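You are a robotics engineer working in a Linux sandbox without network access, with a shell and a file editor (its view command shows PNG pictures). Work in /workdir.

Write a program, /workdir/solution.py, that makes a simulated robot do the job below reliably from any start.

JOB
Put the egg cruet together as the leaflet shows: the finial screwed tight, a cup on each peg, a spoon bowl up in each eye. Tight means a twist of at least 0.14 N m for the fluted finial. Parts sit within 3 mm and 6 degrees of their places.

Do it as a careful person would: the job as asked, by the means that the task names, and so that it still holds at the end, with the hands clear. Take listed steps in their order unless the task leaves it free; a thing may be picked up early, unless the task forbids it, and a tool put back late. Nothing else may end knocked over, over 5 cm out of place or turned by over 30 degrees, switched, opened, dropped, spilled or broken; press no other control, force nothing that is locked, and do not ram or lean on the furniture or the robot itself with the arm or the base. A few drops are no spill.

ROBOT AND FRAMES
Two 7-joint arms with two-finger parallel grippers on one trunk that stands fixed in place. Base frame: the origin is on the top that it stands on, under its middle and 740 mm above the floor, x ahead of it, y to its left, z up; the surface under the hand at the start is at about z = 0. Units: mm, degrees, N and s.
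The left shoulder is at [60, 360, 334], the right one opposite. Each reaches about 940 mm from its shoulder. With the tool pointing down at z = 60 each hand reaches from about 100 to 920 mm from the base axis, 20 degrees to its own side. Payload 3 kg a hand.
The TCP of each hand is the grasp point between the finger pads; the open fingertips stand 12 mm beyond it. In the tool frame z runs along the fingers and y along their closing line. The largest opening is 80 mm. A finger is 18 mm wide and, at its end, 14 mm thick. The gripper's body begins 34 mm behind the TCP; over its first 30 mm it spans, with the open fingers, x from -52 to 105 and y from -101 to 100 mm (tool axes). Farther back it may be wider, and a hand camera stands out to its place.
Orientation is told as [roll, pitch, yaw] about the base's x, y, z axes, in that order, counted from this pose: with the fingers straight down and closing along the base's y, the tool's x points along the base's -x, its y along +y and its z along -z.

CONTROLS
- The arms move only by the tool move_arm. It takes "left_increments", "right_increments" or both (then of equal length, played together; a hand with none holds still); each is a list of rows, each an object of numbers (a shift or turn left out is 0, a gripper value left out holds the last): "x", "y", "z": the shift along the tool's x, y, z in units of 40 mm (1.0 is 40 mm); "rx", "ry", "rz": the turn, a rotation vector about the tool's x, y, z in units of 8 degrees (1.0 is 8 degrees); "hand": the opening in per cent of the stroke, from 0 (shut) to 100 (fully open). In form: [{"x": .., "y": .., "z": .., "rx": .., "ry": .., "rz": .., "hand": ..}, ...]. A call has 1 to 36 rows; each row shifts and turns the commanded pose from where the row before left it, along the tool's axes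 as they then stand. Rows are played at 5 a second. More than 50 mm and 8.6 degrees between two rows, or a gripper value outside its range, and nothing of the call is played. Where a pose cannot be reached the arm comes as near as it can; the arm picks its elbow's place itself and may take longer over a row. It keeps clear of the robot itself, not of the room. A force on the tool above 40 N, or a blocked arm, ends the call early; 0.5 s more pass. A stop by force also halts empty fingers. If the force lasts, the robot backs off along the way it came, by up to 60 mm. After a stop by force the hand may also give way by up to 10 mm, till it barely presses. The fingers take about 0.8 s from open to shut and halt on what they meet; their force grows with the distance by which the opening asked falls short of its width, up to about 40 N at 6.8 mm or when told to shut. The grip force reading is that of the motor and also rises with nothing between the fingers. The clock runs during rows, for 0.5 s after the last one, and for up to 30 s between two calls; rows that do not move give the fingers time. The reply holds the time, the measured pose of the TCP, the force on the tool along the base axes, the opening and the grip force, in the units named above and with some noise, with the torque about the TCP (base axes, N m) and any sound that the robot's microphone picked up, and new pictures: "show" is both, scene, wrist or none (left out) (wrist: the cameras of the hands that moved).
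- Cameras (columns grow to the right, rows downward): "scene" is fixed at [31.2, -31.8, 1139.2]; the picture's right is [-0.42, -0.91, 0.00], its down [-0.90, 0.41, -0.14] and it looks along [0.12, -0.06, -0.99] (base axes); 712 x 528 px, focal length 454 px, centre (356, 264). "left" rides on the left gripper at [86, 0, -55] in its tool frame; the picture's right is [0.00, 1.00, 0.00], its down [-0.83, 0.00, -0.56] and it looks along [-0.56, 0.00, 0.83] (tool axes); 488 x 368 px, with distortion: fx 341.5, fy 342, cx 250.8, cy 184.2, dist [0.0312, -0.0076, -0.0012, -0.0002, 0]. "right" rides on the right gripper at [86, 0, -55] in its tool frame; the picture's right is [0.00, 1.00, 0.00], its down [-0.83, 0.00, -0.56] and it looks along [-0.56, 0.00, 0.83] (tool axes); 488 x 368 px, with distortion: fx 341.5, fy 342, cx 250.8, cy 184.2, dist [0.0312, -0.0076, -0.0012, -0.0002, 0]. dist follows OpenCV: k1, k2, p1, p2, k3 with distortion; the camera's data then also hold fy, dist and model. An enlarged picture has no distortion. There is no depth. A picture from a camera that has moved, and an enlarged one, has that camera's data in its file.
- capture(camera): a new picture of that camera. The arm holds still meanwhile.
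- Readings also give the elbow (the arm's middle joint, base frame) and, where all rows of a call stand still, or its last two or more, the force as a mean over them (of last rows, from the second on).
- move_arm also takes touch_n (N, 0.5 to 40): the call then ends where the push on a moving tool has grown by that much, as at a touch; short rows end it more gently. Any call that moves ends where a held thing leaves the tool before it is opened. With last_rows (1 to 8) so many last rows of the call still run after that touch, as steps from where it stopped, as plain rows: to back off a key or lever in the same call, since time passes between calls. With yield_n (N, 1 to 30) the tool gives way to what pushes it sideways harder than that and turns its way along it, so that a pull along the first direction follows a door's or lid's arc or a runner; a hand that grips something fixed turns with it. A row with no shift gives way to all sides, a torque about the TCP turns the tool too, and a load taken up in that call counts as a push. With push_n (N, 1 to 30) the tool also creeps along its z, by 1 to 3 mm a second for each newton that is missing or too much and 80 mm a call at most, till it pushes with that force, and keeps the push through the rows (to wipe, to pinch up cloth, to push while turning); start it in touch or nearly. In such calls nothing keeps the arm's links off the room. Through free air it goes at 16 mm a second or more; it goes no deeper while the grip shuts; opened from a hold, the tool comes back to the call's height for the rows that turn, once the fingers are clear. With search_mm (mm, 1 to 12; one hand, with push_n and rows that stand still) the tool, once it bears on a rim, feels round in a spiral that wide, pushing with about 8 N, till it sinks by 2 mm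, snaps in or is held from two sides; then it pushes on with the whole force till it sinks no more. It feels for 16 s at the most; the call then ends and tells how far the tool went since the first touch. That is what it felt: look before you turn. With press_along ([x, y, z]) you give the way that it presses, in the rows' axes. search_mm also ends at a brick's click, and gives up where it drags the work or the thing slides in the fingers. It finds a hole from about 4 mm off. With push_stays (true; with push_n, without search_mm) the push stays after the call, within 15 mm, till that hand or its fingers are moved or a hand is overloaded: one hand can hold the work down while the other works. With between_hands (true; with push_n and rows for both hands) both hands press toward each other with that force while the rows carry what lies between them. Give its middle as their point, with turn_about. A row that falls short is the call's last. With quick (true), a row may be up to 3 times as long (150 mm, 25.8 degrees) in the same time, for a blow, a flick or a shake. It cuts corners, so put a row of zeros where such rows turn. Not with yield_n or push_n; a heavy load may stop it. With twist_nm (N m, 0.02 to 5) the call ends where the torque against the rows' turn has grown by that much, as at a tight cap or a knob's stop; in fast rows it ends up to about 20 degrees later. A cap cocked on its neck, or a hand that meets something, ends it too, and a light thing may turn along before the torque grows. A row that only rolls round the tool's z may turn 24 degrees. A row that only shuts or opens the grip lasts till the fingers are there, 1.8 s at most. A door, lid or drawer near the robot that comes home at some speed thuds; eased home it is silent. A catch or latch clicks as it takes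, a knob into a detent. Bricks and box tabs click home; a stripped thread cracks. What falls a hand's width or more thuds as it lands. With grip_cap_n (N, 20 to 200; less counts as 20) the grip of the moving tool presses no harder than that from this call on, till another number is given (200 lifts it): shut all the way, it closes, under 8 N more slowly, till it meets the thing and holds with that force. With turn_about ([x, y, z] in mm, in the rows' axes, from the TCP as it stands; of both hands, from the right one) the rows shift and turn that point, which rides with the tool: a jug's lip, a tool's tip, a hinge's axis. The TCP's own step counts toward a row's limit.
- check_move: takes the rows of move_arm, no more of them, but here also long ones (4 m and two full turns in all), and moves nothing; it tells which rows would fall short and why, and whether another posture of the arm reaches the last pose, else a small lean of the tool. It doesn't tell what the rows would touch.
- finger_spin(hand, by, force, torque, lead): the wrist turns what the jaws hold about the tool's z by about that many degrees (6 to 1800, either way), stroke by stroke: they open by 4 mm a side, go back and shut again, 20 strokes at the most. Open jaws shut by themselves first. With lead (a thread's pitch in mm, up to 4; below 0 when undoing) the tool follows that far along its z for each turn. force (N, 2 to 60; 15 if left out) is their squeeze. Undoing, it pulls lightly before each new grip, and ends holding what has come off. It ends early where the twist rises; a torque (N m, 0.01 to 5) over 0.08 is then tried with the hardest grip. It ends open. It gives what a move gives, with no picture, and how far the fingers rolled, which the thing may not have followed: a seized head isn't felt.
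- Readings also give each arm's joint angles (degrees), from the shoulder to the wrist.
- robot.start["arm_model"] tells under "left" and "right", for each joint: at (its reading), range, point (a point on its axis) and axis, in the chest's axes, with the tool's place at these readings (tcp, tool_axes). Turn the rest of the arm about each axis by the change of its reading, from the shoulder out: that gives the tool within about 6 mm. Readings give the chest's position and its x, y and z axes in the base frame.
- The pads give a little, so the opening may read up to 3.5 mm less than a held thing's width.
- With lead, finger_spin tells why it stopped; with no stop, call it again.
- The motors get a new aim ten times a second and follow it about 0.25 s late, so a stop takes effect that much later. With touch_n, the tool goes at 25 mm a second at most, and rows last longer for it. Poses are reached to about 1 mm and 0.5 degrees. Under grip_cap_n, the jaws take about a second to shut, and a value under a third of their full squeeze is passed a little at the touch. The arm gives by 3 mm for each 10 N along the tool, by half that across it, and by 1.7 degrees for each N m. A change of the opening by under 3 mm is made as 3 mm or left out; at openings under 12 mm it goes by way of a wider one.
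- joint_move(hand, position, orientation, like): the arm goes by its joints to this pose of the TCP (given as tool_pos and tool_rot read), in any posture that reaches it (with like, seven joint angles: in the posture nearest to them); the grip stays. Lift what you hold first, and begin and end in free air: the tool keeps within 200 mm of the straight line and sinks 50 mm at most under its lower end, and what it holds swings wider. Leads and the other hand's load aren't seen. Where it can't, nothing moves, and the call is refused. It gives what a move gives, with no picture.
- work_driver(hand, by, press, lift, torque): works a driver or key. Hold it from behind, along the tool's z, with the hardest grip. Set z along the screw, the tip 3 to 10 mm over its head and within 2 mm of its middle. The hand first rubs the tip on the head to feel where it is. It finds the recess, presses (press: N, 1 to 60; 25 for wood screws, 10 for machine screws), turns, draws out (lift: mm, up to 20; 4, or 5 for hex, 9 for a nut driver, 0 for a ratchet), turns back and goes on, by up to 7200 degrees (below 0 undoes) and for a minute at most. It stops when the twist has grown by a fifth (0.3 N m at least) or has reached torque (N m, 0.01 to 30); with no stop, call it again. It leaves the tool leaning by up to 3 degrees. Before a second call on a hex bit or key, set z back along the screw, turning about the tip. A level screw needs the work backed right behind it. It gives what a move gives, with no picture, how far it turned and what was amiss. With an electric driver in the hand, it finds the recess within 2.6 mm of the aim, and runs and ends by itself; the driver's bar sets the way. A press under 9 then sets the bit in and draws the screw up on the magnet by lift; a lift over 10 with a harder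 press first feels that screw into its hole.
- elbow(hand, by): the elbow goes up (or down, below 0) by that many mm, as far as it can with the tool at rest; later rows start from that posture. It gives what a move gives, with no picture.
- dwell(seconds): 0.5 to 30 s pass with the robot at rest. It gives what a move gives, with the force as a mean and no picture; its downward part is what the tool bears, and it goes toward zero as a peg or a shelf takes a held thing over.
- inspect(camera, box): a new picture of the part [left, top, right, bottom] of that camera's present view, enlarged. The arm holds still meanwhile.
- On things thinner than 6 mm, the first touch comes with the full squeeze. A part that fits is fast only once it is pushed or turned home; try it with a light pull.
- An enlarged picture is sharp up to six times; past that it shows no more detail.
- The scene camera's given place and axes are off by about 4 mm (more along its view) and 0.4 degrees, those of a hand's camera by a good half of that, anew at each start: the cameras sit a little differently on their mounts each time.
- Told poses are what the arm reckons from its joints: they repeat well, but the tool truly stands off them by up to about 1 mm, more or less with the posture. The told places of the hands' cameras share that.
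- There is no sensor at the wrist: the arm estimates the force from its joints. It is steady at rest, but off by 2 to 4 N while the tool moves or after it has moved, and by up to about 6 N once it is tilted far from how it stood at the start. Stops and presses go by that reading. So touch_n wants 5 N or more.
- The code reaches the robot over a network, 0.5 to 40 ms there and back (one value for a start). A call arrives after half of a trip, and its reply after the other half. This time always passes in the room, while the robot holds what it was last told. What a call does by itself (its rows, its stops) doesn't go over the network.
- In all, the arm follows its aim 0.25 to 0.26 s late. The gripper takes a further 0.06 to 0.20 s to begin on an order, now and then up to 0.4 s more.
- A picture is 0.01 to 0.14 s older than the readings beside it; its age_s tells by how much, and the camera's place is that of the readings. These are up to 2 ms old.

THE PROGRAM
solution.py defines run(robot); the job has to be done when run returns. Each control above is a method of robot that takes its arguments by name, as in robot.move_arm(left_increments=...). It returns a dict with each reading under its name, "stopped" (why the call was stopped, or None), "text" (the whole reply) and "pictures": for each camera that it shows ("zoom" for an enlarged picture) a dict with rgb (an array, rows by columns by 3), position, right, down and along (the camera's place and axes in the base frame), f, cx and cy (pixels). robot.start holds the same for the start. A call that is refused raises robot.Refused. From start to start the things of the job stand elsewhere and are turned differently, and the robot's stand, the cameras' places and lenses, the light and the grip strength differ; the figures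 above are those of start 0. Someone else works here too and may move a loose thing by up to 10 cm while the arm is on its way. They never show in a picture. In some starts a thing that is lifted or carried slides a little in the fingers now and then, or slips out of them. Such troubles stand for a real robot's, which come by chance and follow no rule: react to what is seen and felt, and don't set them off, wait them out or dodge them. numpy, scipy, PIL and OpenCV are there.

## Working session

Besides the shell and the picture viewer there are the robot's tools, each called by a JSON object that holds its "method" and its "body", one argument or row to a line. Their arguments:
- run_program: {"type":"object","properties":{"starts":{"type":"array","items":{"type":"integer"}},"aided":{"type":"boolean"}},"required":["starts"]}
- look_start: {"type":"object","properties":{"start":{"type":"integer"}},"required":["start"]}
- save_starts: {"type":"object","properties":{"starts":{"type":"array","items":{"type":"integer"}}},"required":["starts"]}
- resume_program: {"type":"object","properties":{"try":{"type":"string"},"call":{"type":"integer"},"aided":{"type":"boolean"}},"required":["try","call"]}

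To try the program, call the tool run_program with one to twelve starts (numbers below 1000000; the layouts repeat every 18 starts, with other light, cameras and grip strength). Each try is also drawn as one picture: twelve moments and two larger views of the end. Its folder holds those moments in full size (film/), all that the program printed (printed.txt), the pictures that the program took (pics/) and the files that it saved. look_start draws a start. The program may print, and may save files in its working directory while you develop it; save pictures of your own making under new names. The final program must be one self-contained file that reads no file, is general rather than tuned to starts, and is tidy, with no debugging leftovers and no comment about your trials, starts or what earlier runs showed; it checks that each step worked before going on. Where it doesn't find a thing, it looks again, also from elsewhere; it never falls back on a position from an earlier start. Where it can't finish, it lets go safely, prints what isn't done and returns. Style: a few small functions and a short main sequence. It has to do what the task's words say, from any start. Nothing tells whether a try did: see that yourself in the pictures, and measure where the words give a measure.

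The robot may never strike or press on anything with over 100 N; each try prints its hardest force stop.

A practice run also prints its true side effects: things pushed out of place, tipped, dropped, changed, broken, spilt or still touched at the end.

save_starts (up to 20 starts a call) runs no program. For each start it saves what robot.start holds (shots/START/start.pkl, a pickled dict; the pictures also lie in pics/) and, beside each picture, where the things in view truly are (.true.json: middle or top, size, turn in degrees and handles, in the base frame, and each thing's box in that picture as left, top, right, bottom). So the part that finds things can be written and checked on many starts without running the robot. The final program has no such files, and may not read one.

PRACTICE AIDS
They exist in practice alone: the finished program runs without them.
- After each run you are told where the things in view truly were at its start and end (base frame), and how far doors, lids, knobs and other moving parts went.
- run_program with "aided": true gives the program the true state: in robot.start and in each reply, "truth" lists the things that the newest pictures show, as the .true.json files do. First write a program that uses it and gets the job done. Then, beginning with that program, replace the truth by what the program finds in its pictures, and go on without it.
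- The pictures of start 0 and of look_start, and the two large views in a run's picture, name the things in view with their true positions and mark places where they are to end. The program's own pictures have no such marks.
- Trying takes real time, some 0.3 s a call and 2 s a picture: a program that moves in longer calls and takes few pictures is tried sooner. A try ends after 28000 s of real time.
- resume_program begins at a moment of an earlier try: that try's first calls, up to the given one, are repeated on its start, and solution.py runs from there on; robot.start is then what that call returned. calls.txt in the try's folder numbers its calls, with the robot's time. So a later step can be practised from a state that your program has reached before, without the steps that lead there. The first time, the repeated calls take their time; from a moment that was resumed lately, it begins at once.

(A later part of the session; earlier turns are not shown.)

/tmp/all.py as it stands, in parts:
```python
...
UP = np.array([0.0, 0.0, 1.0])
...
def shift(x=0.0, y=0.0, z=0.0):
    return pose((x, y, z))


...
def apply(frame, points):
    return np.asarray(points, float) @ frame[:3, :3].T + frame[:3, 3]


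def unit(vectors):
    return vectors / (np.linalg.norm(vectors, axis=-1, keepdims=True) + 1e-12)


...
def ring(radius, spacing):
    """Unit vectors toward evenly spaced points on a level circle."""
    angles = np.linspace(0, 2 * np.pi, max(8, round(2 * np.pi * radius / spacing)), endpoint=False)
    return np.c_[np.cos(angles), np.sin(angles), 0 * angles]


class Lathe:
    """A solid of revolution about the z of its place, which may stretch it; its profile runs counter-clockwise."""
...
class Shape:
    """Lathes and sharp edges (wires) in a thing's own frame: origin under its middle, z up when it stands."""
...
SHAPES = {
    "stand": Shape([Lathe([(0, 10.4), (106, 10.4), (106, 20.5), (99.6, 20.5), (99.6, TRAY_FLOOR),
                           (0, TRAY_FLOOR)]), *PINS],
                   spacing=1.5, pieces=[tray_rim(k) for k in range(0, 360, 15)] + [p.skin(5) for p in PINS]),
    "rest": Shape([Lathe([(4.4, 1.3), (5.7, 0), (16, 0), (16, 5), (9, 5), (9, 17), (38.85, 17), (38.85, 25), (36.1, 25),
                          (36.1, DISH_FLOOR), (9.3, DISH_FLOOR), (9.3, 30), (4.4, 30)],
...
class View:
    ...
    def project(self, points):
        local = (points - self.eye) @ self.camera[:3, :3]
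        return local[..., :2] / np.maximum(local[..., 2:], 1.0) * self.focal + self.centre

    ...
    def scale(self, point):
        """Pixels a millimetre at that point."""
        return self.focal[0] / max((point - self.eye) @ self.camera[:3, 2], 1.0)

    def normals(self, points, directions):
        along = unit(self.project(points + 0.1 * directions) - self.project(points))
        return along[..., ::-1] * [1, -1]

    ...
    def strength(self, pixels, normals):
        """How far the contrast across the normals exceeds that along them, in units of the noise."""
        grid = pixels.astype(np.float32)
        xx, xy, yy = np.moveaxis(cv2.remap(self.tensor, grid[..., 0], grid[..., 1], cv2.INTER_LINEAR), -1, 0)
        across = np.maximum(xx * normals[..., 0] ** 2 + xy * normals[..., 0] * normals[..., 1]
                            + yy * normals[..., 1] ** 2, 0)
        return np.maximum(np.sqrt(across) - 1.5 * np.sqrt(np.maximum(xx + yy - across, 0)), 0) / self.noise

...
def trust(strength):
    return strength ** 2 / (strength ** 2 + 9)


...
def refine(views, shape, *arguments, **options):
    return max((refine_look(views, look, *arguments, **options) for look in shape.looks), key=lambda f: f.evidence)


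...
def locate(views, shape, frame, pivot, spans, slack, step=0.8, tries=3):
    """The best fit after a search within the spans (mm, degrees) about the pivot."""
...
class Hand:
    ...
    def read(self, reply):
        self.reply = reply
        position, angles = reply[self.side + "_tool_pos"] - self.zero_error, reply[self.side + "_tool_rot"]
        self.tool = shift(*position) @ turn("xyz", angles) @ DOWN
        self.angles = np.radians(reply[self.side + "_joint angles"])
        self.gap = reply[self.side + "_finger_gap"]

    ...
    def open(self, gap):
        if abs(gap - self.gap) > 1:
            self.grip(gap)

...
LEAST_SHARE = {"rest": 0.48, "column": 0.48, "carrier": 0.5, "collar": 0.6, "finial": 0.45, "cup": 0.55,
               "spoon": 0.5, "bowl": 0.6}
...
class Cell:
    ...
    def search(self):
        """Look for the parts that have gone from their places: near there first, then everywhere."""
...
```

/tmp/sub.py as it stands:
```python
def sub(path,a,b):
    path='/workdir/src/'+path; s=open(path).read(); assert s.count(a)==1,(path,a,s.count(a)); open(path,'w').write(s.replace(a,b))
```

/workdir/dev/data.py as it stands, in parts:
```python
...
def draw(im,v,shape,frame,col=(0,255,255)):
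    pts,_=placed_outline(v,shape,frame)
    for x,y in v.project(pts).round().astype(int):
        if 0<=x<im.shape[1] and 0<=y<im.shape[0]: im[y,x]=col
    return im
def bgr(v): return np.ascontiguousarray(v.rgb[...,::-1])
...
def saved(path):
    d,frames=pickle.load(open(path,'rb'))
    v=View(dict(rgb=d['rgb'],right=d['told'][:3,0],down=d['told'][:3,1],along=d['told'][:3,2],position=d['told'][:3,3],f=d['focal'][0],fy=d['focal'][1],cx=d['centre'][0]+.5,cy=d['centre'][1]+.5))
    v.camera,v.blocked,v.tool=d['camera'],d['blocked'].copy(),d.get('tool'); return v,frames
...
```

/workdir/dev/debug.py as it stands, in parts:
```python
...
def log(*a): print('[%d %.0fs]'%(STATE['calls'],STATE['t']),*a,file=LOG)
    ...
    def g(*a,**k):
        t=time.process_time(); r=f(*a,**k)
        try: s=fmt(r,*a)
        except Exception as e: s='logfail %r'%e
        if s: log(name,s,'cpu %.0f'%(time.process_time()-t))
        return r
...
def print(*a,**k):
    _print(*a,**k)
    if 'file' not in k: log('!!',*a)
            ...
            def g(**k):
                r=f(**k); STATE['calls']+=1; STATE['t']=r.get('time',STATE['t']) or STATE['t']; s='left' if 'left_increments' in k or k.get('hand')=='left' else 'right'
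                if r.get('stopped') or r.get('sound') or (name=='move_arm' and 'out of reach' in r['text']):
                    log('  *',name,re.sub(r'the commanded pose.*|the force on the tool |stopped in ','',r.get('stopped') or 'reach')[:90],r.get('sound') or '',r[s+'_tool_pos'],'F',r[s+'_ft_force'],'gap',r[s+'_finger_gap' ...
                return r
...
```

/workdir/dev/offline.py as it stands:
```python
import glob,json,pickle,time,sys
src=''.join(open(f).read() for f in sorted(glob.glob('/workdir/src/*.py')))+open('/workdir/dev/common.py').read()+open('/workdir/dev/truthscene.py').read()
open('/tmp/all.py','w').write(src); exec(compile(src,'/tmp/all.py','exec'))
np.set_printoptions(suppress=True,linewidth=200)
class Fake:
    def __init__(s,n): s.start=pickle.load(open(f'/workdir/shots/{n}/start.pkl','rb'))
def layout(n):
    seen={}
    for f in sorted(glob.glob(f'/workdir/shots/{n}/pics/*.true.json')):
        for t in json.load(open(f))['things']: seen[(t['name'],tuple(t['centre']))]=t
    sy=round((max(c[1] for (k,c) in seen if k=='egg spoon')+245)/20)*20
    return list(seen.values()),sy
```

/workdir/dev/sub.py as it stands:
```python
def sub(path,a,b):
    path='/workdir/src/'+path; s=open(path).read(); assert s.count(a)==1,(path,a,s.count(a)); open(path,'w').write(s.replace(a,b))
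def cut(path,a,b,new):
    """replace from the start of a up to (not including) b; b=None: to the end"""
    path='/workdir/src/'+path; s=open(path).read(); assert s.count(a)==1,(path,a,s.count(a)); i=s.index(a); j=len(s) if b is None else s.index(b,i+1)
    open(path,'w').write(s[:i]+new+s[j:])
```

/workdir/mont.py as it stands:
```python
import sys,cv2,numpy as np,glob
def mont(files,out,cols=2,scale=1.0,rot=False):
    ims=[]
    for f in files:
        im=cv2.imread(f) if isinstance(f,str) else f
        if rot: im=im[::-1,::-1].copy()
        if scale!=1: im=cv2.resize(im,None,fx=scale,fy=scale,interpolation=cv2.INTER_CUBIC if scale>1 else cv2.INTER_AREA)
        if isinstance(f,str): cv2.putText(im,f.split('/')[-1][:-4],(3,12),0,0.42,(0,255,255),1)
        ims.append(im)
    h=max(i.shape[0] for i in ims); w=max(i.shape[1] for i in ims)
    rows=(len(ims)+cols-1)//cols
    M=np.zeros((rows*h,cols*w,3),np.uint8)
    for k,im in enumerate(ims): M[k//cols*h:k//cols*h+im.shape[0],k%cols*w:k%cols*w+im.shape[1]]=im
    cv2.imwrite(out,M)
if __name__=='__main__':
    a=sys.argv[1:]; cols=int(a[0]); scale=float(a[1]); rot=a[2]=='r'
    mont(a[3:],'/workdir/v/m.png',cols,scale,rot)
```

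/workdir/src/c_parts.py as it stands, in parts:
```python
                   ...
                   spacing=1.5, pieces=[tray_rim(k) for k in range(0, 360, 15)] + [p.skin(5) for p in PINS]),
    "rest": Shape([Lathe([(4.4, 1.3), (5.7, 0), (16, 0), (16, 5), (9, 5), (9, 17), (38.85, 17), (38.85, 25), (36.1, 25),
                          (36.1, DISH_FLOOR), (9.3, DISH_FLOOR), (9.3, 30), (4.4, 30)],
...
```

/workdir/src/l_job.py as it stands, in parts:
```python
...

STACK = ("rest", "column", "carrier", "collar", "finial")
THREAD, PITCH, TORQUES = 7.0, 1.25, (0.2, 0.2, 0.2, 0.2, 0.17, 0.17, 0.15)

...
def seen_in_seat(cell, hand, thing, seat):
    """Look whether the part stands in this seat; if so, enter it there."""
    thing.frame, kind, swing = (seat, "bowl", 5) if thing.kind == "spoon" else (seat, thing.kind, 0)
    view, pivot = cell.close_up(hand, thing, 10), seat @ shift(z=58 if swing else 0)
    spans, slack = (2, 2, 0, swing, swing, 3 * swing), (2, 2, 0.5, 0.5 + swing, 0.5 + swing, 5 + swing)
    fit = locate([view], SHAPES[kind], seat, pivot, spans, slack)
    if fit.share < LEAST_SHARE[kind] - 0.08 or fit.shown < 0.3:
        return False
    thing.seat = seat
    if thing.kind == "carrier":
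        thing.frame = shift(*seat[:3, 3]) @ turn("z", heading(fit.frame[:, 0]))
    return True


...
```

View /workdir/v/m.png

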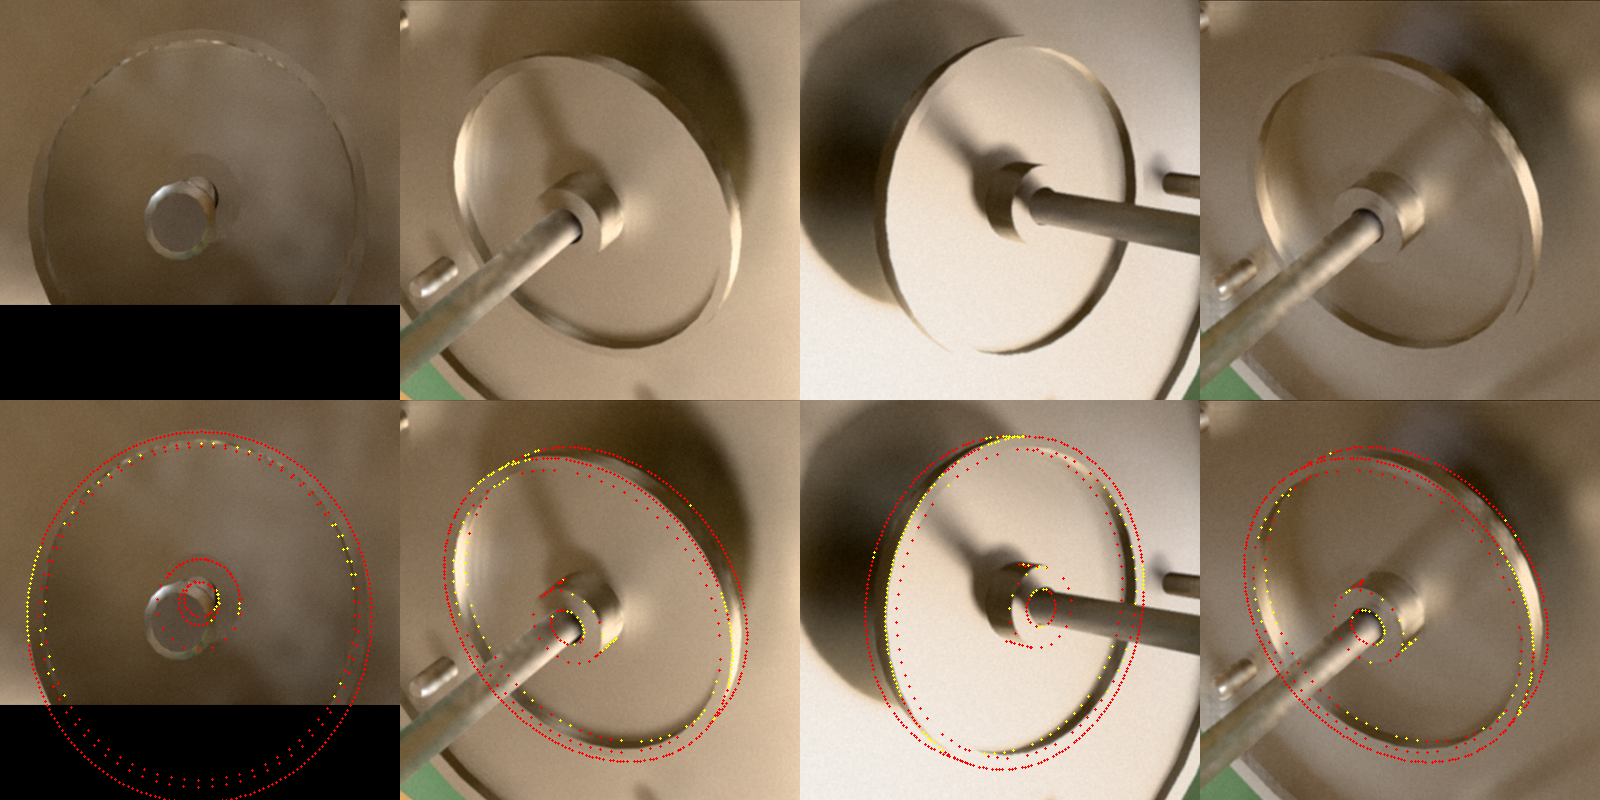

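```bash
cd /workdir && cat > /tmp/t51.py <<'E'
import re,glob,collections,numpy as np
D=collections.defaultdict(list)
for f in sorted(glob.glob('/workdir/runs/03[3-7]*/log.txt')):
    for l in open(f):
        m=re.search(r'\]\s+(\w+) (\w+) d .*share ([\d.]+) shown ([\d.]+) ev (-?\d+)',l)
        if m: D[m[1],m[2]].append((float(m[3]),f.split('/')[3],l.split()[0][1:]))
for k in sorted(D):
    v=sorted(D[k]); s=np.array([x[0] for x in v])
    print(k,len(s),'pct',np.percentile(s,[5,25,50,95]).round(2),[(a,b[4:].replace('start',''),c) for a,b,c in v[:5]])
E
python3 /tmp/t51.py
```

```text
('find_leaflet', 'leaflet') 42 pct [0.68 0.74 0.76 0.82] [(0.67, '68', '45'), (0.67, '68', '50'), (0.68, '64', '50'), (0.69, '70', '49'), (0.69, '74', '45')]
('find_stand', 'board') 23 pct [0.28 0.78 0.81 0.89] [(0.02, '87', '11'), (0.23, '87', '7'), (0.72, '59', '7'), (0.73, '74', '9'), (0.74, '71', '7')]
('find_stand', 'stand') 23 pct [0.46 0.6  0.63 0.69] [(0.11, '87', '11'), (0.45, '87', '7'), (0.55, '81', '9'), (0.57, '59', '7'), (0.57, '70', '7')]
('finial_gap', 'carrier') 16 pct [0.5  0.55 0.57 0.64] [(0.44, '83', '292'), (0.52, '78', '323'), (0.53, '61', '343'), (0.53, '68', '498'), (0.55, '103', '365')]
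('finial_gap', 'finial') 16 pct [0.51 0.55 0.58 0.68] [(0.49, '68', '498'), (0.52, '59', '334'), (0.52, '67', '358'), (0.55, '61', '343'), (0.55, '62', '296')]
('see_held', 'carrier') 20 pct [0.55 0.62 0.65 0.73] [(0.41, '78', '198'), (0.56, '70', '192'), (0.59, '103', '255'), (0.61, '74', '217'), (0.62, '59', '186')]
('see_held', 'collar') 24 pct [0.72 0.77 0.81 0.9 ] [(0.56, '74', '255'), (0.72, '71', '215'), (0.72, '85', '300'), (0.74, '61', '247'), (0.74, '62', '213')]
('see_held', 'column') 23 pct [0.59 0.74 0.84 0.89] [(0.57, '87', '205'), (0.58, '74', '155'), (0.66, '68', '222'), (0.72, '70', '165'), (0.72, '76', '227')]
('see_held', 'cup') 105 pct [0.66 0.73 0.78 0.9 ] [(0.58, '91', '556'), (0.62, '61', '539'), (0.64, '87', '623'), (0.65, '59', '570'), (0.65, '78', '419')]
('see_held', 'finial') 26 pct [0.23 0.46 0.58 0.73] [(0.18, '59', '295'), (0.23, '67', '316'), (0.24, '85', '338'), (0.25, '71', '286'), (0.26, '66', '254')]
('see_held', 'rest') 21 pct [0.47 0.55 0.57 0.62] [(0.38, '81', '130'), (0.47, '74', '122'), (0.51, '83', '111'), (0.53, '62', '114'), (0.54, '68', '117')]
('see_held', 'spoon') 418 pct [0.51 0.65 0.73 0.81] [(0.31, '74', '636'), (0.4, '74', '642'), (0.4, '74', '646'), (0.42, '74', '607'), (0.42, '74', '644')]
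('seen_in_seat', 'bowl') 93 pct [0.68 0.81 0.83 0.88] [(0.25, '91', '707'), (0.31, '91', '703'), (0.32, '91', '711'), (0.37, '91', '698'), (0.66, '74', '653')]
('seen_in_seat', 'carrier') 21 pct [0.56 0.63 0.65 0.7 ] [(0.4, '78', '205'), (0.56, '78', '209'), (0.59, '70', '199'), (0.61, '74', '224'), (0.63, '61', '186')]
('seen_in_seat', 'collar') 20 pct [0.72 0.8  0.82 0.87] [(0.67, '74', '263'), (0.72, '62', '221'), (0.72, '78', '245'), (0.8, '61', '255'), (0.8, '64', '235')]
('seen_in_seat', 'column') 20 pct [0.55 0.65 0.7  0.76] [(0.51, '68', '230'), (0.55, '73', '242'), (0.57, '70', '173'), (0.6, '74', '195'), (0.65, '67', '162')]
('seen_in_seat', 'cup') 95 pct [0.72 0.79 0.84 0.9 ] [(0.62, '78', '427'), (0.7, '64', '568'), (0.7, '68', '708'), (0.71, '64', '348'), (0.71, '83', '495')]
('seen_in_seat', 'finial') 26 pct [0.23 0.33 0.53 0.78] [(0.19, '67', '324'), (0.23, '59', '301'), (0.23, '71', '294'), (0.3, '85', '345'), (0.31, '66', '262')]
('seen_in_seat', 'rest') 24 pct [0.32 0.41 0.46 0.53] [(0.28, '81', '152'), (0.32, '81', '138'), (0.32, '81', '147'), (0.36, '81', '142'), (0.41, '68', '127')]
('sees', 'bowl') 185 pct [0.04 0.15 0.3  0.84] [(0.0, '91', '1106'), (0.0, '91', '1215'), (0.0, '91', '929'), (0.0, '91', '930'), (0.0, '91', '931')]
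('sees', 'carrier') 22 pct [0.67 0.7  0.74 0.8 ] [(0.67, '67', '237'), (0.67, '74', '206'), (0.69, '59', '174'), (0.7, '103', '202'), (0.7, '78', '186')]
('sees', 'collar') 22 pct [0.8  0.82 0.84 0.92] [(0.79, '68', '322'), (0.8, '66', '205'), (0.8, '68', '284'), (0.81, '68', '358'), (0.81, '74', '242')]
('sees', 'column') 24 pct [0.72 0.78 0.82 0.92] [(0.52, '70', '152'), (0.72, '68', '142'), (0.73, '74', '142'), (0.75, '83', '132'), (0.76, '74', '175')]
('sees', 'cup') 110 pct [0.7  0.82 0.88 0.93] [(0.06, '61', '499'), (0.06, '91', '205'), (0.65, '78', '338'), (0.68, '78', '405'), (0.69, '59', '558')]
('sees', 'finial') 40 pct [0.33 0.38 0.44 0.78] [(0.32, '70', '331'), (0.32, '70', '350'), (0.33, '70', '312'), (0.33, '70', '369'), (0.33, '70', '407')]
('sees', 'rest') 21 pct [0.76 0.8  0.81 0.84] [(0.76, '71', '106'), (0.76, '81', '117'), (0.78, '59', '104'), (0.78, '68', '104'), (0.79, '106', '105')]
('way_to_socket', 'eye') 323 pct [0.41 0.52 0.65 0.82] [(0.3, '103', '740'), (0.31, '83', '709'), (0.33, '91', '691'), (0.34, '103', '812'), (0.34, '91', '693')]
```

```bash
cd /workdir && cat > /tmp/t52.py <<'E'
exec(open('/workdir/dev/data.py').read())
from scipy.optimize import minimize
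vs=[saved(f'/workdir/runs/037_start81/o{n}_seen_in_seat_rest.pkl') for n in (142,147,152)]
seat=vs[0][1][0]
def score(c,r,z):
    tot=0
    for v,_ in vs:
        o=ring(r,1); p=apply(seat,r*o+[c[0],c[1],z]); d=np.cross(UP,o)
        px=v.project(p); tot+=trust(v.strength(px[:,None],v.normals(p,d)[:,None])).mean()
    return tot/len(vs)
for r0,z0 in ((38.85,25),(38.85,17),(36.1,25),(36.1,20),(9.3,30),(9.3,20),(4.4,30)):
    best=max(((score((x,y),r,z),x,y,r,z) for x in (-1,-.5,0,.5) for y in(-.5,0,.5,1) for r in r0+np.arange(-1,1.1,.25) for z in z0+np.arange(-3,2.1,.5)))
    print((r0,z0),np.round(best,2))
E
python3 /tmp/t52.py
```

```text
(38.85, 25) [ 0.03 -1.    1.   38.35 22.  ]
(38.85, 17) [ 0.04  0.5   1.   39.35 17.5 ]
(36.1, 25) [ 0.04  0.    0.   36.6  22.5 ]
(36.1, 20) [ 0.03 -0.5   0.5  37.1  19.5 ]
(9.3, 30) [ 0.14  0.    1.    9.3  28.5 ]
(9.3, 20) [ 0.15 -0.5   1.    9.3  17.5 ]
(4.4, 30) [ 0.25 -0.5  -0.5   3.65 27.  ]
```

```bash
cd /workdir && cat > /tmp/t52.py <<'E'
exec(open('/workdir/dev/data.py').read())
vs=[saved(f'/workdir/runs/037_start81/o{n}_seen_in_seat_rest.pkl') for n in (142,147,152)]
ims=[]
for v,fr in vs:
    e=np.sqrt(v.tensor[...,0]+v.tensor[...,2])/v.noise
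    print(v.noise,v.scale(fr[0][:3,3]),np.percentile(e,[50,90,99]))
    im=cv2.cvtColor(np.clip(e*25,0,255).astype(np.uint8),cv2.COLOR_GRAY2BGR)
    ims.append(np.vstack([im,draw(bgr(v),v,SHAPES['rest'],fr[0]@shift(z=-2))]))
cv2.imwrite('/workdir/v/m.png',np.hstack(ims))
E
rm v/m.png; python3 /tmp/t52.py
```

```text
0.0061208163 3.6775803042867357 [ 1.42702878  7.23355794 27.90550556]
0.004634123 3.527245135320815 [ 1.62032676 13.09197664 63.93766994]
0.0080293035 3.6788168962499146 [ 1.33656764  4.50883102 18.41855707]
```

View /workdir/v/m.png

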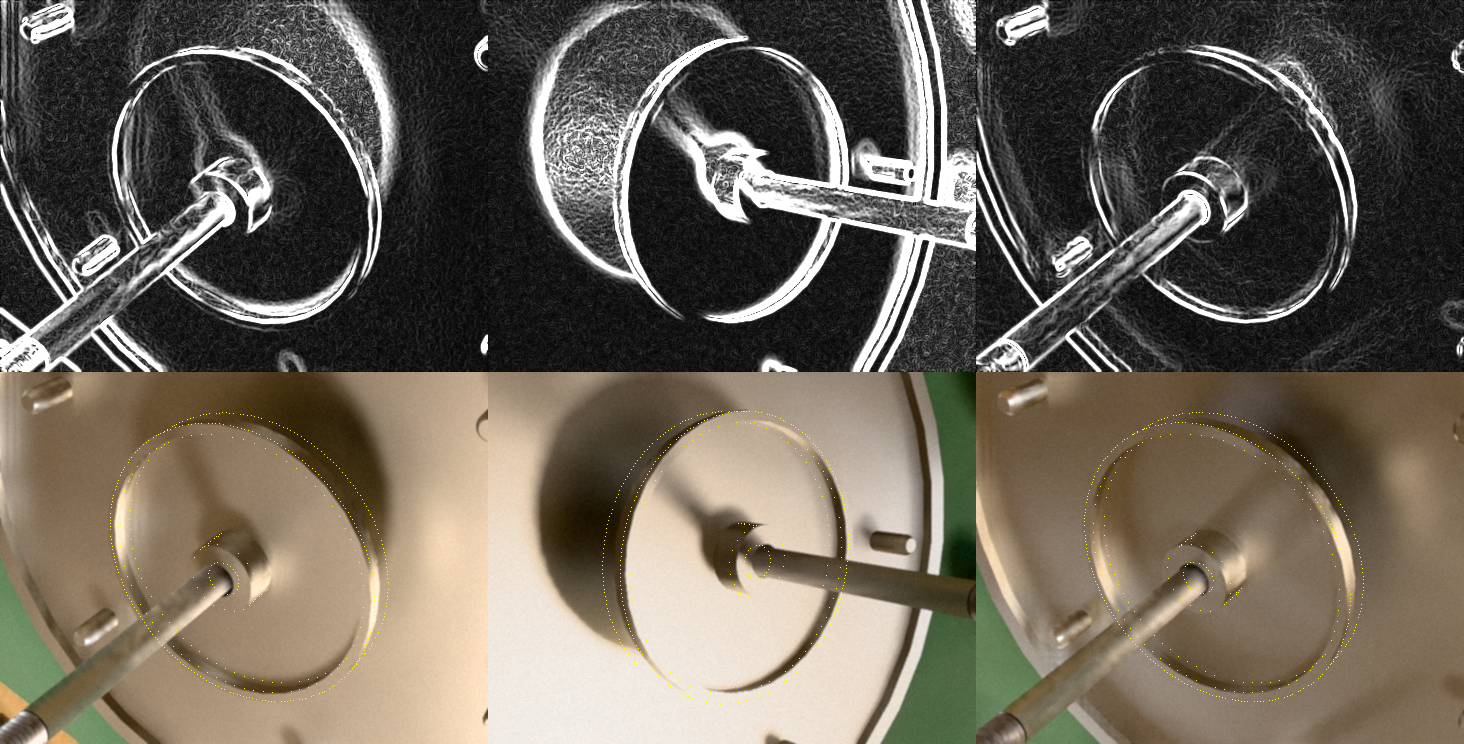

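```bash
cd /workdir && cat > /tmp/t52.py <<'E'
exec(open('/workdir/dev/data.py').read())
vs=[saved(f'/workdir/runs/037_start81/o{n}_seen_in_seat_rest.pkl') for n in (142,147,152)]
seat=vs[0][1][0]@shift(-.4,.4)
rows=[]
for name,(r0,r1,z0,z1) in dict(rim=(32,42,12,30),hub=(2,12,15,35)).items():
  ims=[]
  for half in (1,-1):
    rs=np.arange(r0,r1,.1); zs=np.arange(z1,z0,-.1); M=np.zeros((len(zs),len(rs)))
    for v,_ in vs:
        o=ring(10,1); e=unit((v.eye-seat[:3,3])*[1,1,0]); o=o[half*(o@e)>-0.1]
        d=np.cross(UP,o)
        for i,z in enumerate(zs):
            p=apply(seat,rs[:,None,None]*o+z*UP)
            M[i]+=trust(v.strength(v.project(p),v.normals(p,np.broadcast_to(d,p.shape)))/3).mean(1)/3
    print(name,half,M.max())
    im=cv2.applyColorMap(cv2.resize((M/M.max()*255).astype(np.uint8),None,fx=3.5,fy=3.5),cv2.COLORMAP_INFERNO)
    for r in range(r0,r1): cv2.putText(im,str(r),(int((r-r0)*35),12),0,.35,(255,255,255)); cv2.line(im,(int((r-r0)*35),0),(int((r-r0)*35),2000),(90,90,90))
    for z in range(z0,z1): cv2.putText(im,str(z),(0,int((z1-z)*35)),0,.35,(255,255,255)); cv2.line(im,(0,int((z1-z)*35)),(2000,int((z1-z)*35)),(90,90,90))
    rows.append(im)
mont(rows,'/workdir/v/m.png',4)
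E
rm v/m.png; python3 /tmp/t52.py
```

```text
rim 1 0.013081423583264903
rim -1 0.020653364656998276
hub 1 0.23429201013754136
hub -1 0.15399915057370966
```

View /workdir/v/m.png

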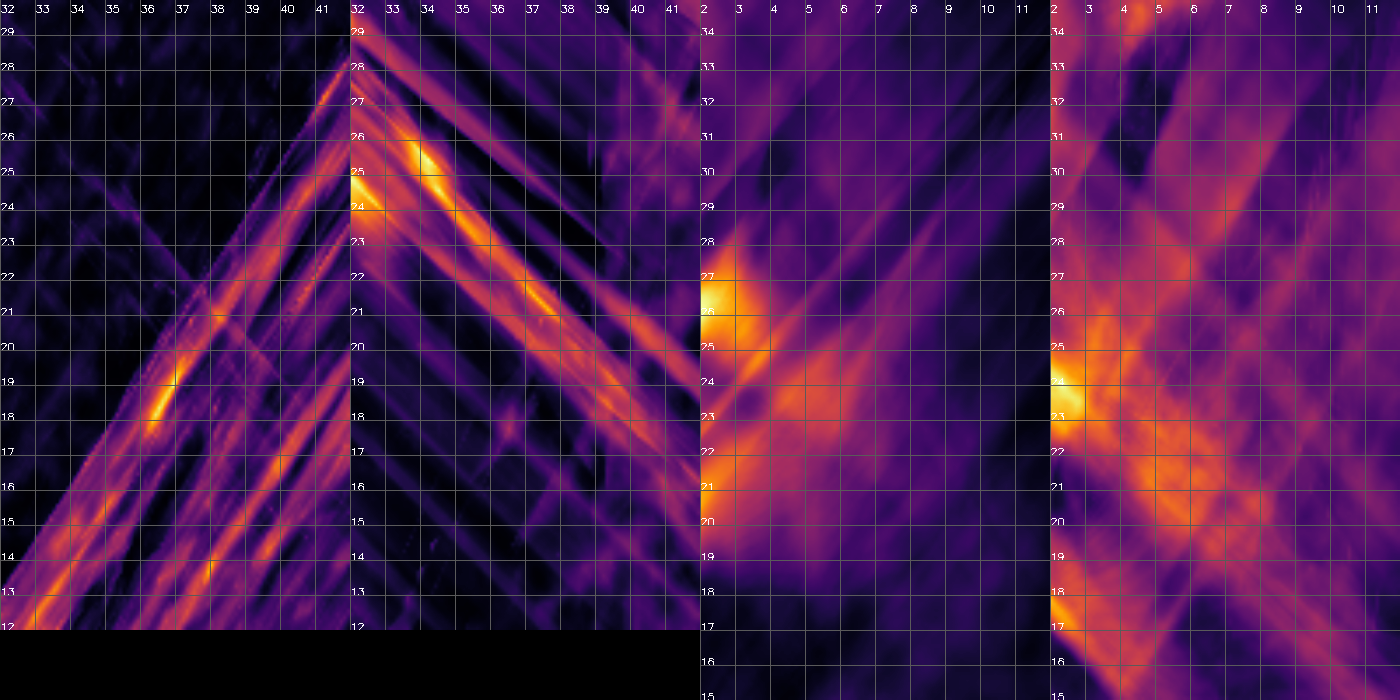

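```bash
cd /workdir && sed -i 's|^seat=.*|seat=shift(*vs[0][1][0][:3,3])@shift(-.4,.2)|' /tmp/t52.py && rm v/m.png; python3 /tmp/t52.py
```

```text
rim 1 0.4505792105925802
rim -1 0.6042420190198813
hub 1 0.6827699202464346
hub -1 0.25204605812366837
```

View /workdir/v/m.png

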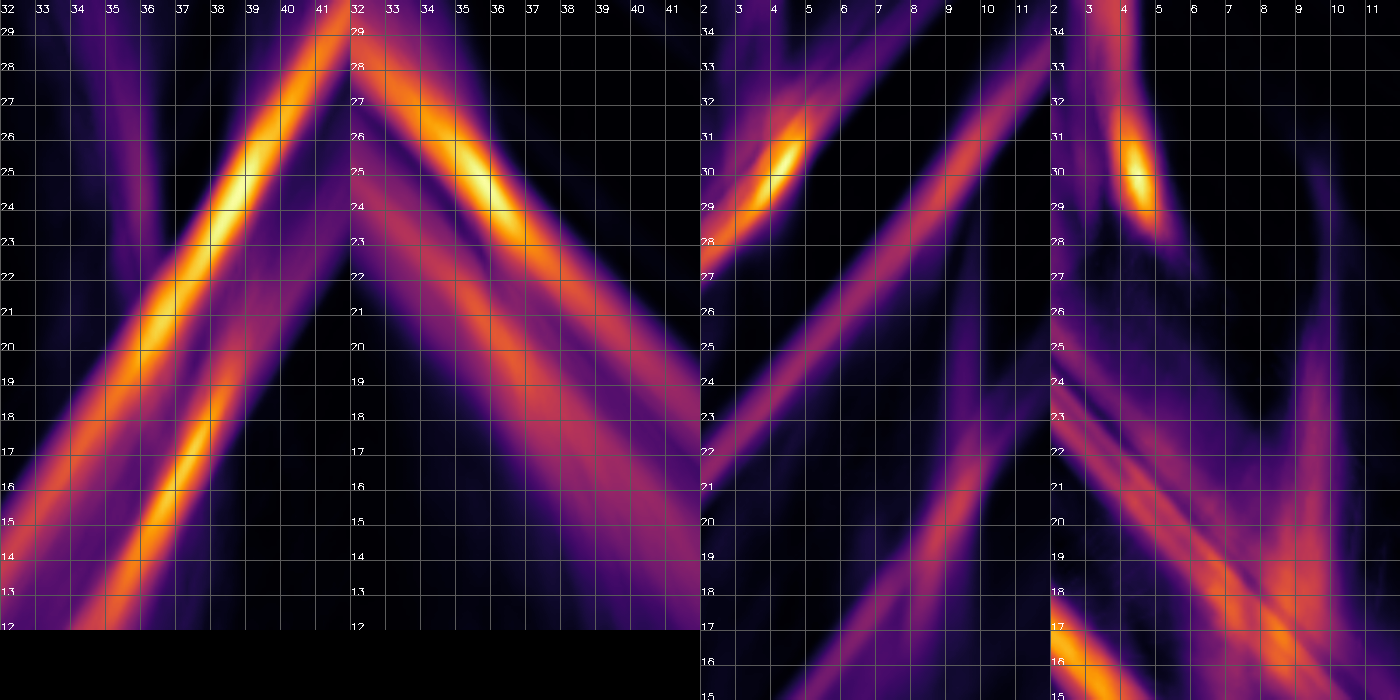

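```bash
cd /workdir && cat > /tmp/t53.py <<'E'
exec(open('/workdir/dev/data.py').read())
def mk(ro=38.85,ri=36.1,top=25,fl=20.7,rb=37.4):
    return Shape([Lathe([(4.4, 1.3), (5.7, 0), (16, 0), (16, 5), (9, 5), (9, 17), (rb,17),(ro, 20), (ro, top), (ri, top),
                          (ri, fl), (9.4, fl), (9.4, 30), (4.4, 30)],
                         smooth=(1, 4, 5, 6, 7, 11), faint=(9,10,12))])
models=dict(old=SHAPES['rest'],a=mk(),b=mk(38.7,35.9,24.7),c=mk(38.7,35.9,25))
for who in ('seen_in_seat','sees','see_held'):
    R={k:[] for k in models}; W=[]
    for f in sorted(glob.glob(f'/workdir/runs/03[5-7]*/o*_{who}_rest.pkl')):
        v,(seat,fit)=saved(f)
        for k,m in models.items():
            if who=='seen_in_seat': g=locate([v],m,seat,seat,(2,2,0,0,0,0),(2,2,.5,.5,.5,5))
            else: g=refine([v],m,fit,fit,(2,2,.1 if who=='sees' else 1,0,0,0))
            R[k].append((g.share,g.evidence,g.frame[2,3]-seat[2,3]))
        if who=='seen_in_seat':
            for d in ((12,0),(0,-12)):
                s=shift(*d)@seat; W.append(locate([v],models['c'],s,s,(2,2,0,0,0,0),(2,2,.5,.5,.5,5)).share)
    for k in R: r=np.array(R[k]); print(who,k,r[:,0].round(2),r.mean(0).round(2))
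    if W: print('wrong',np.round(sorted(W),2))
E
python3 /tmp/t53.py
```

```text
seen_in_seat old [0.41 0.51 0.44 0.47 0.46 0.48 0.41 0.49 0.45 0.53 0.54 0.32 0.36 0.32 0.28 0.41 0.49 0.48] [ 0.44 31.4  -0.7 ]
seen_in_seat a [0.44 0.54 0.46 0.5  0.48 0.51 0.43 0.52 0.48 0.57 0.58 0.34 0.49 0.41 0.42 0.43 0.52 0.51] [ 0.48 49.16 -0.81]
seen_in_seat b [0.45 0.55 0.48 0.5  0.5  0.53 0.43 0.53 0.48 0.56 0.58 0.33 0.52 0.45 0.43 0.43 0.53 0.51] [ 0.49 52.73 -0.11]
seen_in_seat c [0.44 0.54 0.47 0.49 0.49 0.53 0.42 0.52 0.48 0.56 0.57 0.32 0.49 0.4  0.41 0.42 0.52 0.51] [ 0.48 47.82 -0.28]
wrong [0.04 0.05 0.05 0.06 0.06 0.06 0.06 0.06 0.06 0.06 0.06 0.06 0.06 0.07 0.07 0.07 0.07 0.07 0.07 0.07 0.09 0.09 0.1  0.1  0.11 0.12 0.12 0.12 0.12 0.14 0.14 0.15 0.15 0.16 0.17 0.18]
sees old [0.78 0.86 0.77 0.81 0.82 0.81 0.81 0.81 0.8  0.82 0.8  0.76 0.84 0.81 0.81] [  0.81 170.99  -0.1 ]
sees a [0.8  0.89 0.79 0.84 0.83 0.82 0.83 0.84 0.83 0.86 0.83 0.79 0.85 0.83 0.86] [  0.83 178.7   -0.11]
sees b [0.81 0.85 0.8  0.8  0.8  0.83 0.79 0.78 0.79 0.76 0.89 0.74 0.79 0.82 0.82] [  0.8  167.56   0.06]
sees c [0.83 0.87 0.82 0.83 0.83 0.84 0.82 0.82 0.82 0.8  0.88 0.77 0.82 0.84 0.84] [  0.83 175.63   0.02]
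see_held old [0.54 0.59 0.6  0.62 0.56 0.61 0.47 0.62 0.57 0.61 0.61 0.38 0.51 0.56 0.6 ] [ 0.56 58.82 -8.09]
see_held a [0.56 0.62 0.6  0.62 0.61 0.61 0.48 0.62 0.57 0.62 0.62 0.41 0.52 0.56 0.6 ] [ 0.57 61.64 -8.08]
see_held b [0.56 0.62 0.61 0.63 0.62 0.62 0.5  0.63 0.57 0.62 0.62 0.42 0.53 0.57 0.61] [ 0.58 63.14 -7.4 ]
see_held c [0.55 0.62 0.61 0.63 0.6  0.62 0.5  0.63 0.57 0.62 0.61 0.4  0.52 0.57 0.61] [ 0.58 62.28 -7.66]
```

```bash
cd /workdir && cat > /tmp/e1.py <<'E'
exec(open('/workdir/dev/sub.py').read())
cut('c_parts.py','    "rest": Shape(','    "column"','''    "rest": Shape([Lathe([(4.4, 1.3), (5.7, 0), (16, 0), (16, 5), (9, 5), (9, 17), (37.4, 17), (38.75, 20), (38.75, 24.9),
                          (36, 24.9), (36, 20.7), (9.4, 20.7), (9.4, 30), (4.4, 30)],
                         smooth=(1, 4, 5, 6, 7, 11), faint=(9, 10, 12))]),
''')
sub('l_job.py','''THREAD, PITCH''','''SEATED_SHARE = {"rest": 0.25, "column": 0.4, "carrier": 0.4, "collar": 0.5, "finial": 0.37, "cup": 0.47, "bowl": 0.52}
THREAD, PITCH''')
sub('l_job.py','fit.share < LEAST_SHARE[kind] - 0.08 or','fit.share < SEATED_SHARE[kind] or')
E
python3 /tmp/e1.py; awk -F'[][ ]' '$2>=668 && $2<=700' runs/037_start91/log.txt | cut -c1-190; ls runs/037_start91/o6[7-9]*.png
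```

```text
[669 1274s]   seen_in_seat bowl d [-0.2 -0.1  0.  -3.1 -0.6  0.4] share 0.82 shown 1.00 ev 29 (337.2 -96.0 45.6) ln 3.2
[674 1282s] choose_plan spoon [ 254. -365.   64.] right cost 1.8 | (256 -364 108) yaw 0 tilt 51 -> (368 -143 173) yaw 120 tilt 51 cpu 1
[676 1284s]   sees bowl d [ 0.4 -0.   0.   0.5 -1.7  0.4] share 0.85 shown 1.00 ev 31 (254.8 -364.8 9.0) ln 1.7
[682 1294s] take gap 17.9 cpu 0
[687 1301s]   usual d [-0.3 -0.  -0.4  0.6 -0.1  0.2] share 0.50 ev 9
[687 1301s]   see_held spoon d [-4.4  0.   0.6 -6.3 -5.   2.4] share 0.73 shown 0.81 ev 19 (362.1 -138.7 123.9) ln 5.4
[691 1306s]   usual d [-0.  0.  0. -0. -0.  0.] share 0.71 ev 18
[691 1306s]   see_held spoon d [-3.4 -0.3  2.2  0.   0.1  1.5] share 0.81 shown 0.85 ev 25 (372.4 -144.6 113.5) ln 1.4
[691 1306s]   way_to_socket eye d [ 0.9  1.6  0.  -0.  -0.   0. ] share 0.33 shown 0.14 ev -0 (370.9 -144.2 95.5) ln 0.0
[691 1306s] way_to_socket [-0.21  0.25] cpu 1
[693 1308s]   usual d [-0.  0.  0. -0. -0.  0.] share 0.70 ev 18
[693 1308s]   see_held spoon d [-3.3 -0.2  2.1  0.2  0.2  1.5] share 0.85 shown 0.84 ev 26 (372.7 -144.3 94.1) ln 1.6
[693 1308s]   way_to_socket eye d [-1.2 -0.3 -0.   0.   0.   0. ] share 0.34 shown 0.23 ev -0 (368.8 -146.1 95.5) ln 0.0
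[693 1308s] way_to_socket [-0.15 -0.01] cpu 1
[698 1316s]   seen_in_seat bowl d [ 0.2  0.5 -0.   1.4 -4.3 12.6] share 0.37 shown 1.00 ev 1 (365.7 -143.2 45.6) ln 4.6
runs/037_start91/o676_sees_bowl.png
runs/037_start91/o687_see_held_spoon.png
runs/037_start91/o691_see_held_spoon.png
runs/037_start91/o691_way_to_socket_eye.png
runs/037_start91/o693_see_held_spoon.png
runs/037_start91/o693_way_to_socket_eye.png
runs/037_start91/o698_seen_in_seat_bowl.png
```

```bash
cd /workdir && rm v/m.png; cd runs/037_start91 && python3 ../../mont.py 3 1.2 n o676_sees_bowl.png o687_see_held_spoon.png o691_see_held_spoon.png o691_way_to_socket_eye.png o693_see_held_spoon.png o693_way_to_socket_eye.png
```

```text
(no output)
```

View /workdir/v/m.png

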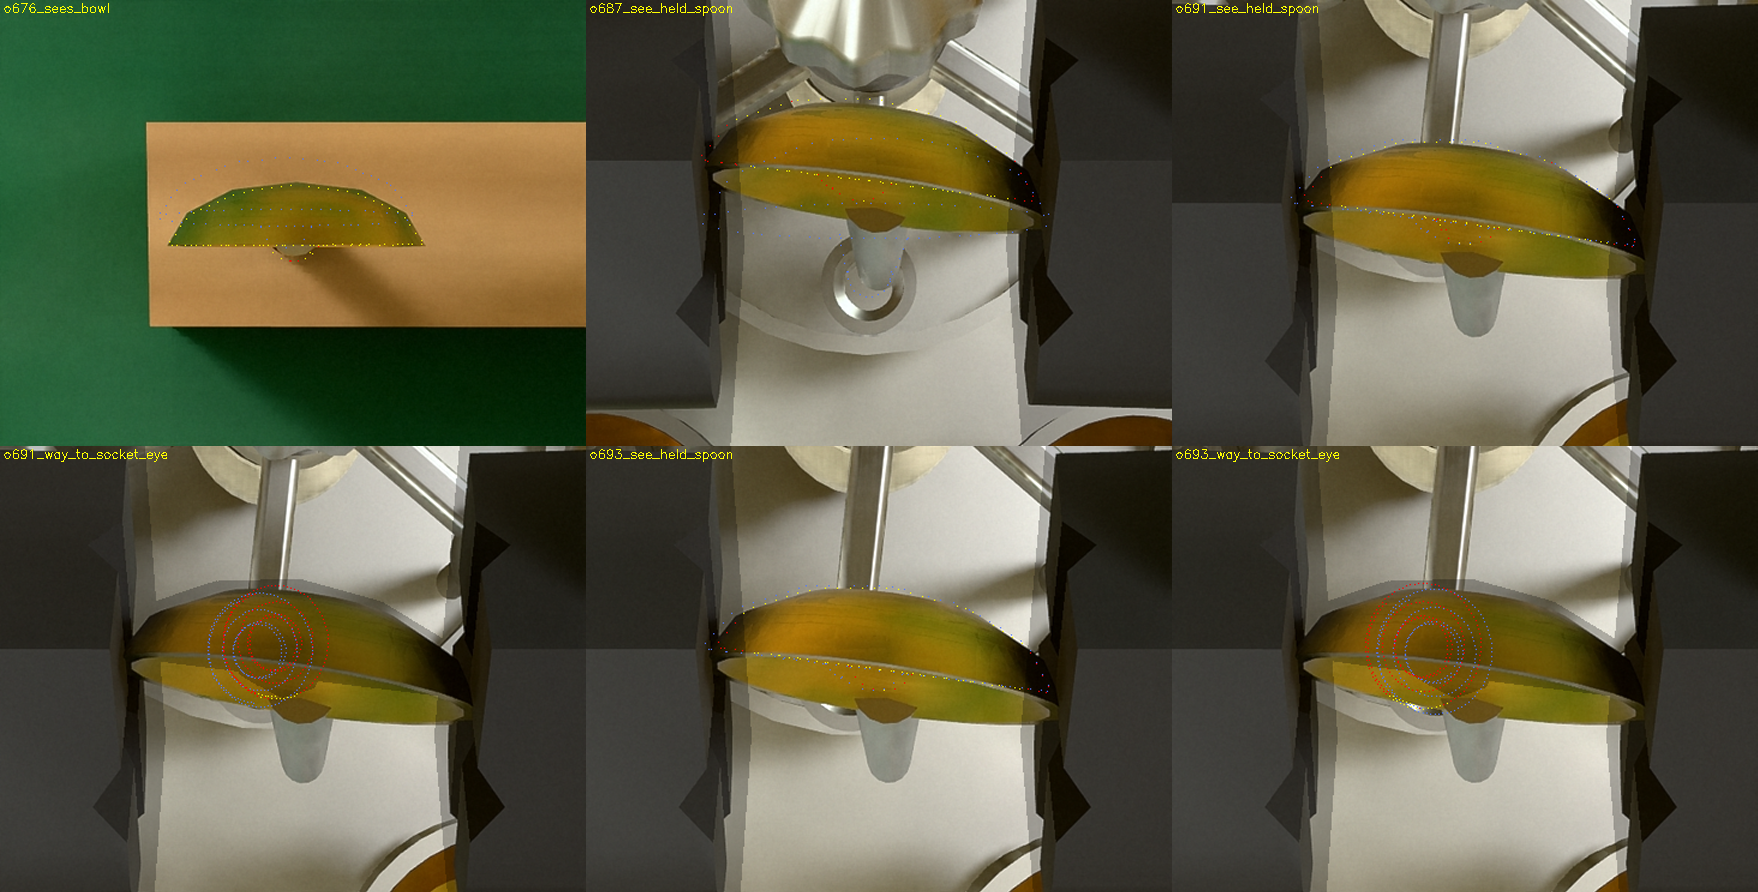

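```bash
cd /workdir && cat > /tmp/t54.py <<'E'
import re,glob,collections
C=collections.Counter()
for f in sorted(glob.glob('/workdir/runs/03[3-7]*/log.txt')):
    L=open(f).read().split('\n'); out=[]
    for i,l in enumerate(L):
        m=re.search(r'choose_plan spoon \[ *(\d+)\. +(-?\d+)\..*\] (\w+) cost ([\d.]+) .*?tilt (-?\d+)',l)
        if m:
            g=[re.search(r'take gap ([\d.]+)',x) for x in L[i:i+6]]; g=[float(x[1]) for x in g if x]
            out.append('%s%s%s(%s)'%(m[3][0],'?' if not g else 'E' if g[0]>10 else 'F',m[5],m[4]))
    if out: print(f.split('/')[3],int(f.split('start')[1].split('/')[0])%18,' '.join(out))
E
python3 /tmp/t54.py; cat /tmp/t34.py | head -40
```

```text
033_start59 5 lE45(0.3) lE29(0.9) rE45(0.6) lF14(0.9) lE45(0.2) rE45(1.7)
033_start61 7 lF29(1.0) lF29(1.3) rE44(0.9) rE51(1.8) rE51(1.5) rE44(1.2)
034_start62 8 lE45(0.3) lE29(0.9) rE45(0.7) lF14(0.9) lE45(0.2) rE45(1.8)
034_start64 10 lF29(1.1) lF29(1.3) rE45(1.0) rE52(1.8) rE52(1.5) rE45(1.2)
034_start66 12 lF29(1.7) rE44(2.5) rE44(1.0) rE44(1.8) rE44(1.2) rE51(1.6)
035_start68 14 lF29(1.1) lF29(1.3) rE45(0.9) rE52(1.8) rE52(1.5) rE45(1.2)
035_start71 17 lE45(0.3) lE29(0.9) rE45(0.6) lF14(0.9) lE45(0.2) rE45(1.7)
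036_start103 13 lE45(0.3) lE38(0.9) rE45(0.7) lF14(0.9) lE45(0.2) rE52(1.8)
036_start74 2 lF29(1.0) lF29(1.3) rE45(0.9) rE52(1.8) rE52(1.5) rE45(1.2)
036_start76 4 lF29(1.1) lF29(1.3) rE44(0.9) rE51(1.8) rE51(1.5) rE44(1.2)
036_start78 6 lF29(1.0) lF29(1.3) rE44(0.8) rE51(1.8) rE51(1.5) rE44(1.2)
037_start106 16 lF29(1.6) lF29(1.0) rE44(0.9) rE51(1.7) rE44(1.2) rE51(1.6)
037_start83 11 lE45(0.3) lE29(0.9) rE45(0.7) lF14(0.9) lE45(0.2) rE45(1.8)
037_start87 15 lE45(0.3) rE45(0.7) lE45(0.1) lF14(0.2) lE45(0.2) lE45(0.8)
037_start91 1 lF29(1.1) lF29(1.3) rE44(0.9) rE51(1.8) rE51(1.7) rE44(1.2)
exec(open('/workdir/dev/data.py').read())
def desc(T): return '(%d %d %d) yaw %d tilt %d'%(*T[:3,3],heading(np.cross(T[:3,1],UP)),np.degrees(np.arcsin(T[2,0])))
Cell.approach=lambda *a,**k:True
def take(cell,plan): cell.plan=plan; print('  take',plan.thing.kind,plan.thing.middle.round(),plan.hand.side,'%.1f'%plan.cost,'w',plan.grip.width,desc(plan.pick.tool),'->',desc(plan.place.tool),np.degrees(plan.pick.angles).round())
def set_down(cell,hand,frames): cell.plan.thing.frame=cell.plan.place.tool@cell.plan.hold
Cell.search=Cell.survey=Cell.look_over=lambda *a:None
for pos in eval(sys.argv[1]):
    cell=Cell(Fake(13)); truth,sy=layout(13); sc=cell.scene=truth_scene(None,truth,sy); t0=time.time()
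    sc.things=[t for t in sc.things if t.kind not in RESTING]
    for k in STACK:
        t=Thing(k,np.eye(4)); sc.things.append(t); t.frame=t.seat=free_seats(cell,k)[0]
    sc.things.append(Thing('cup',shift(*pos,0)))
    print(pos)
    try: fetch(cell,'cup')
    except Trouble as e: print(e)
    print('  %.0fs'%(time.time()-t0),flush=True)
```

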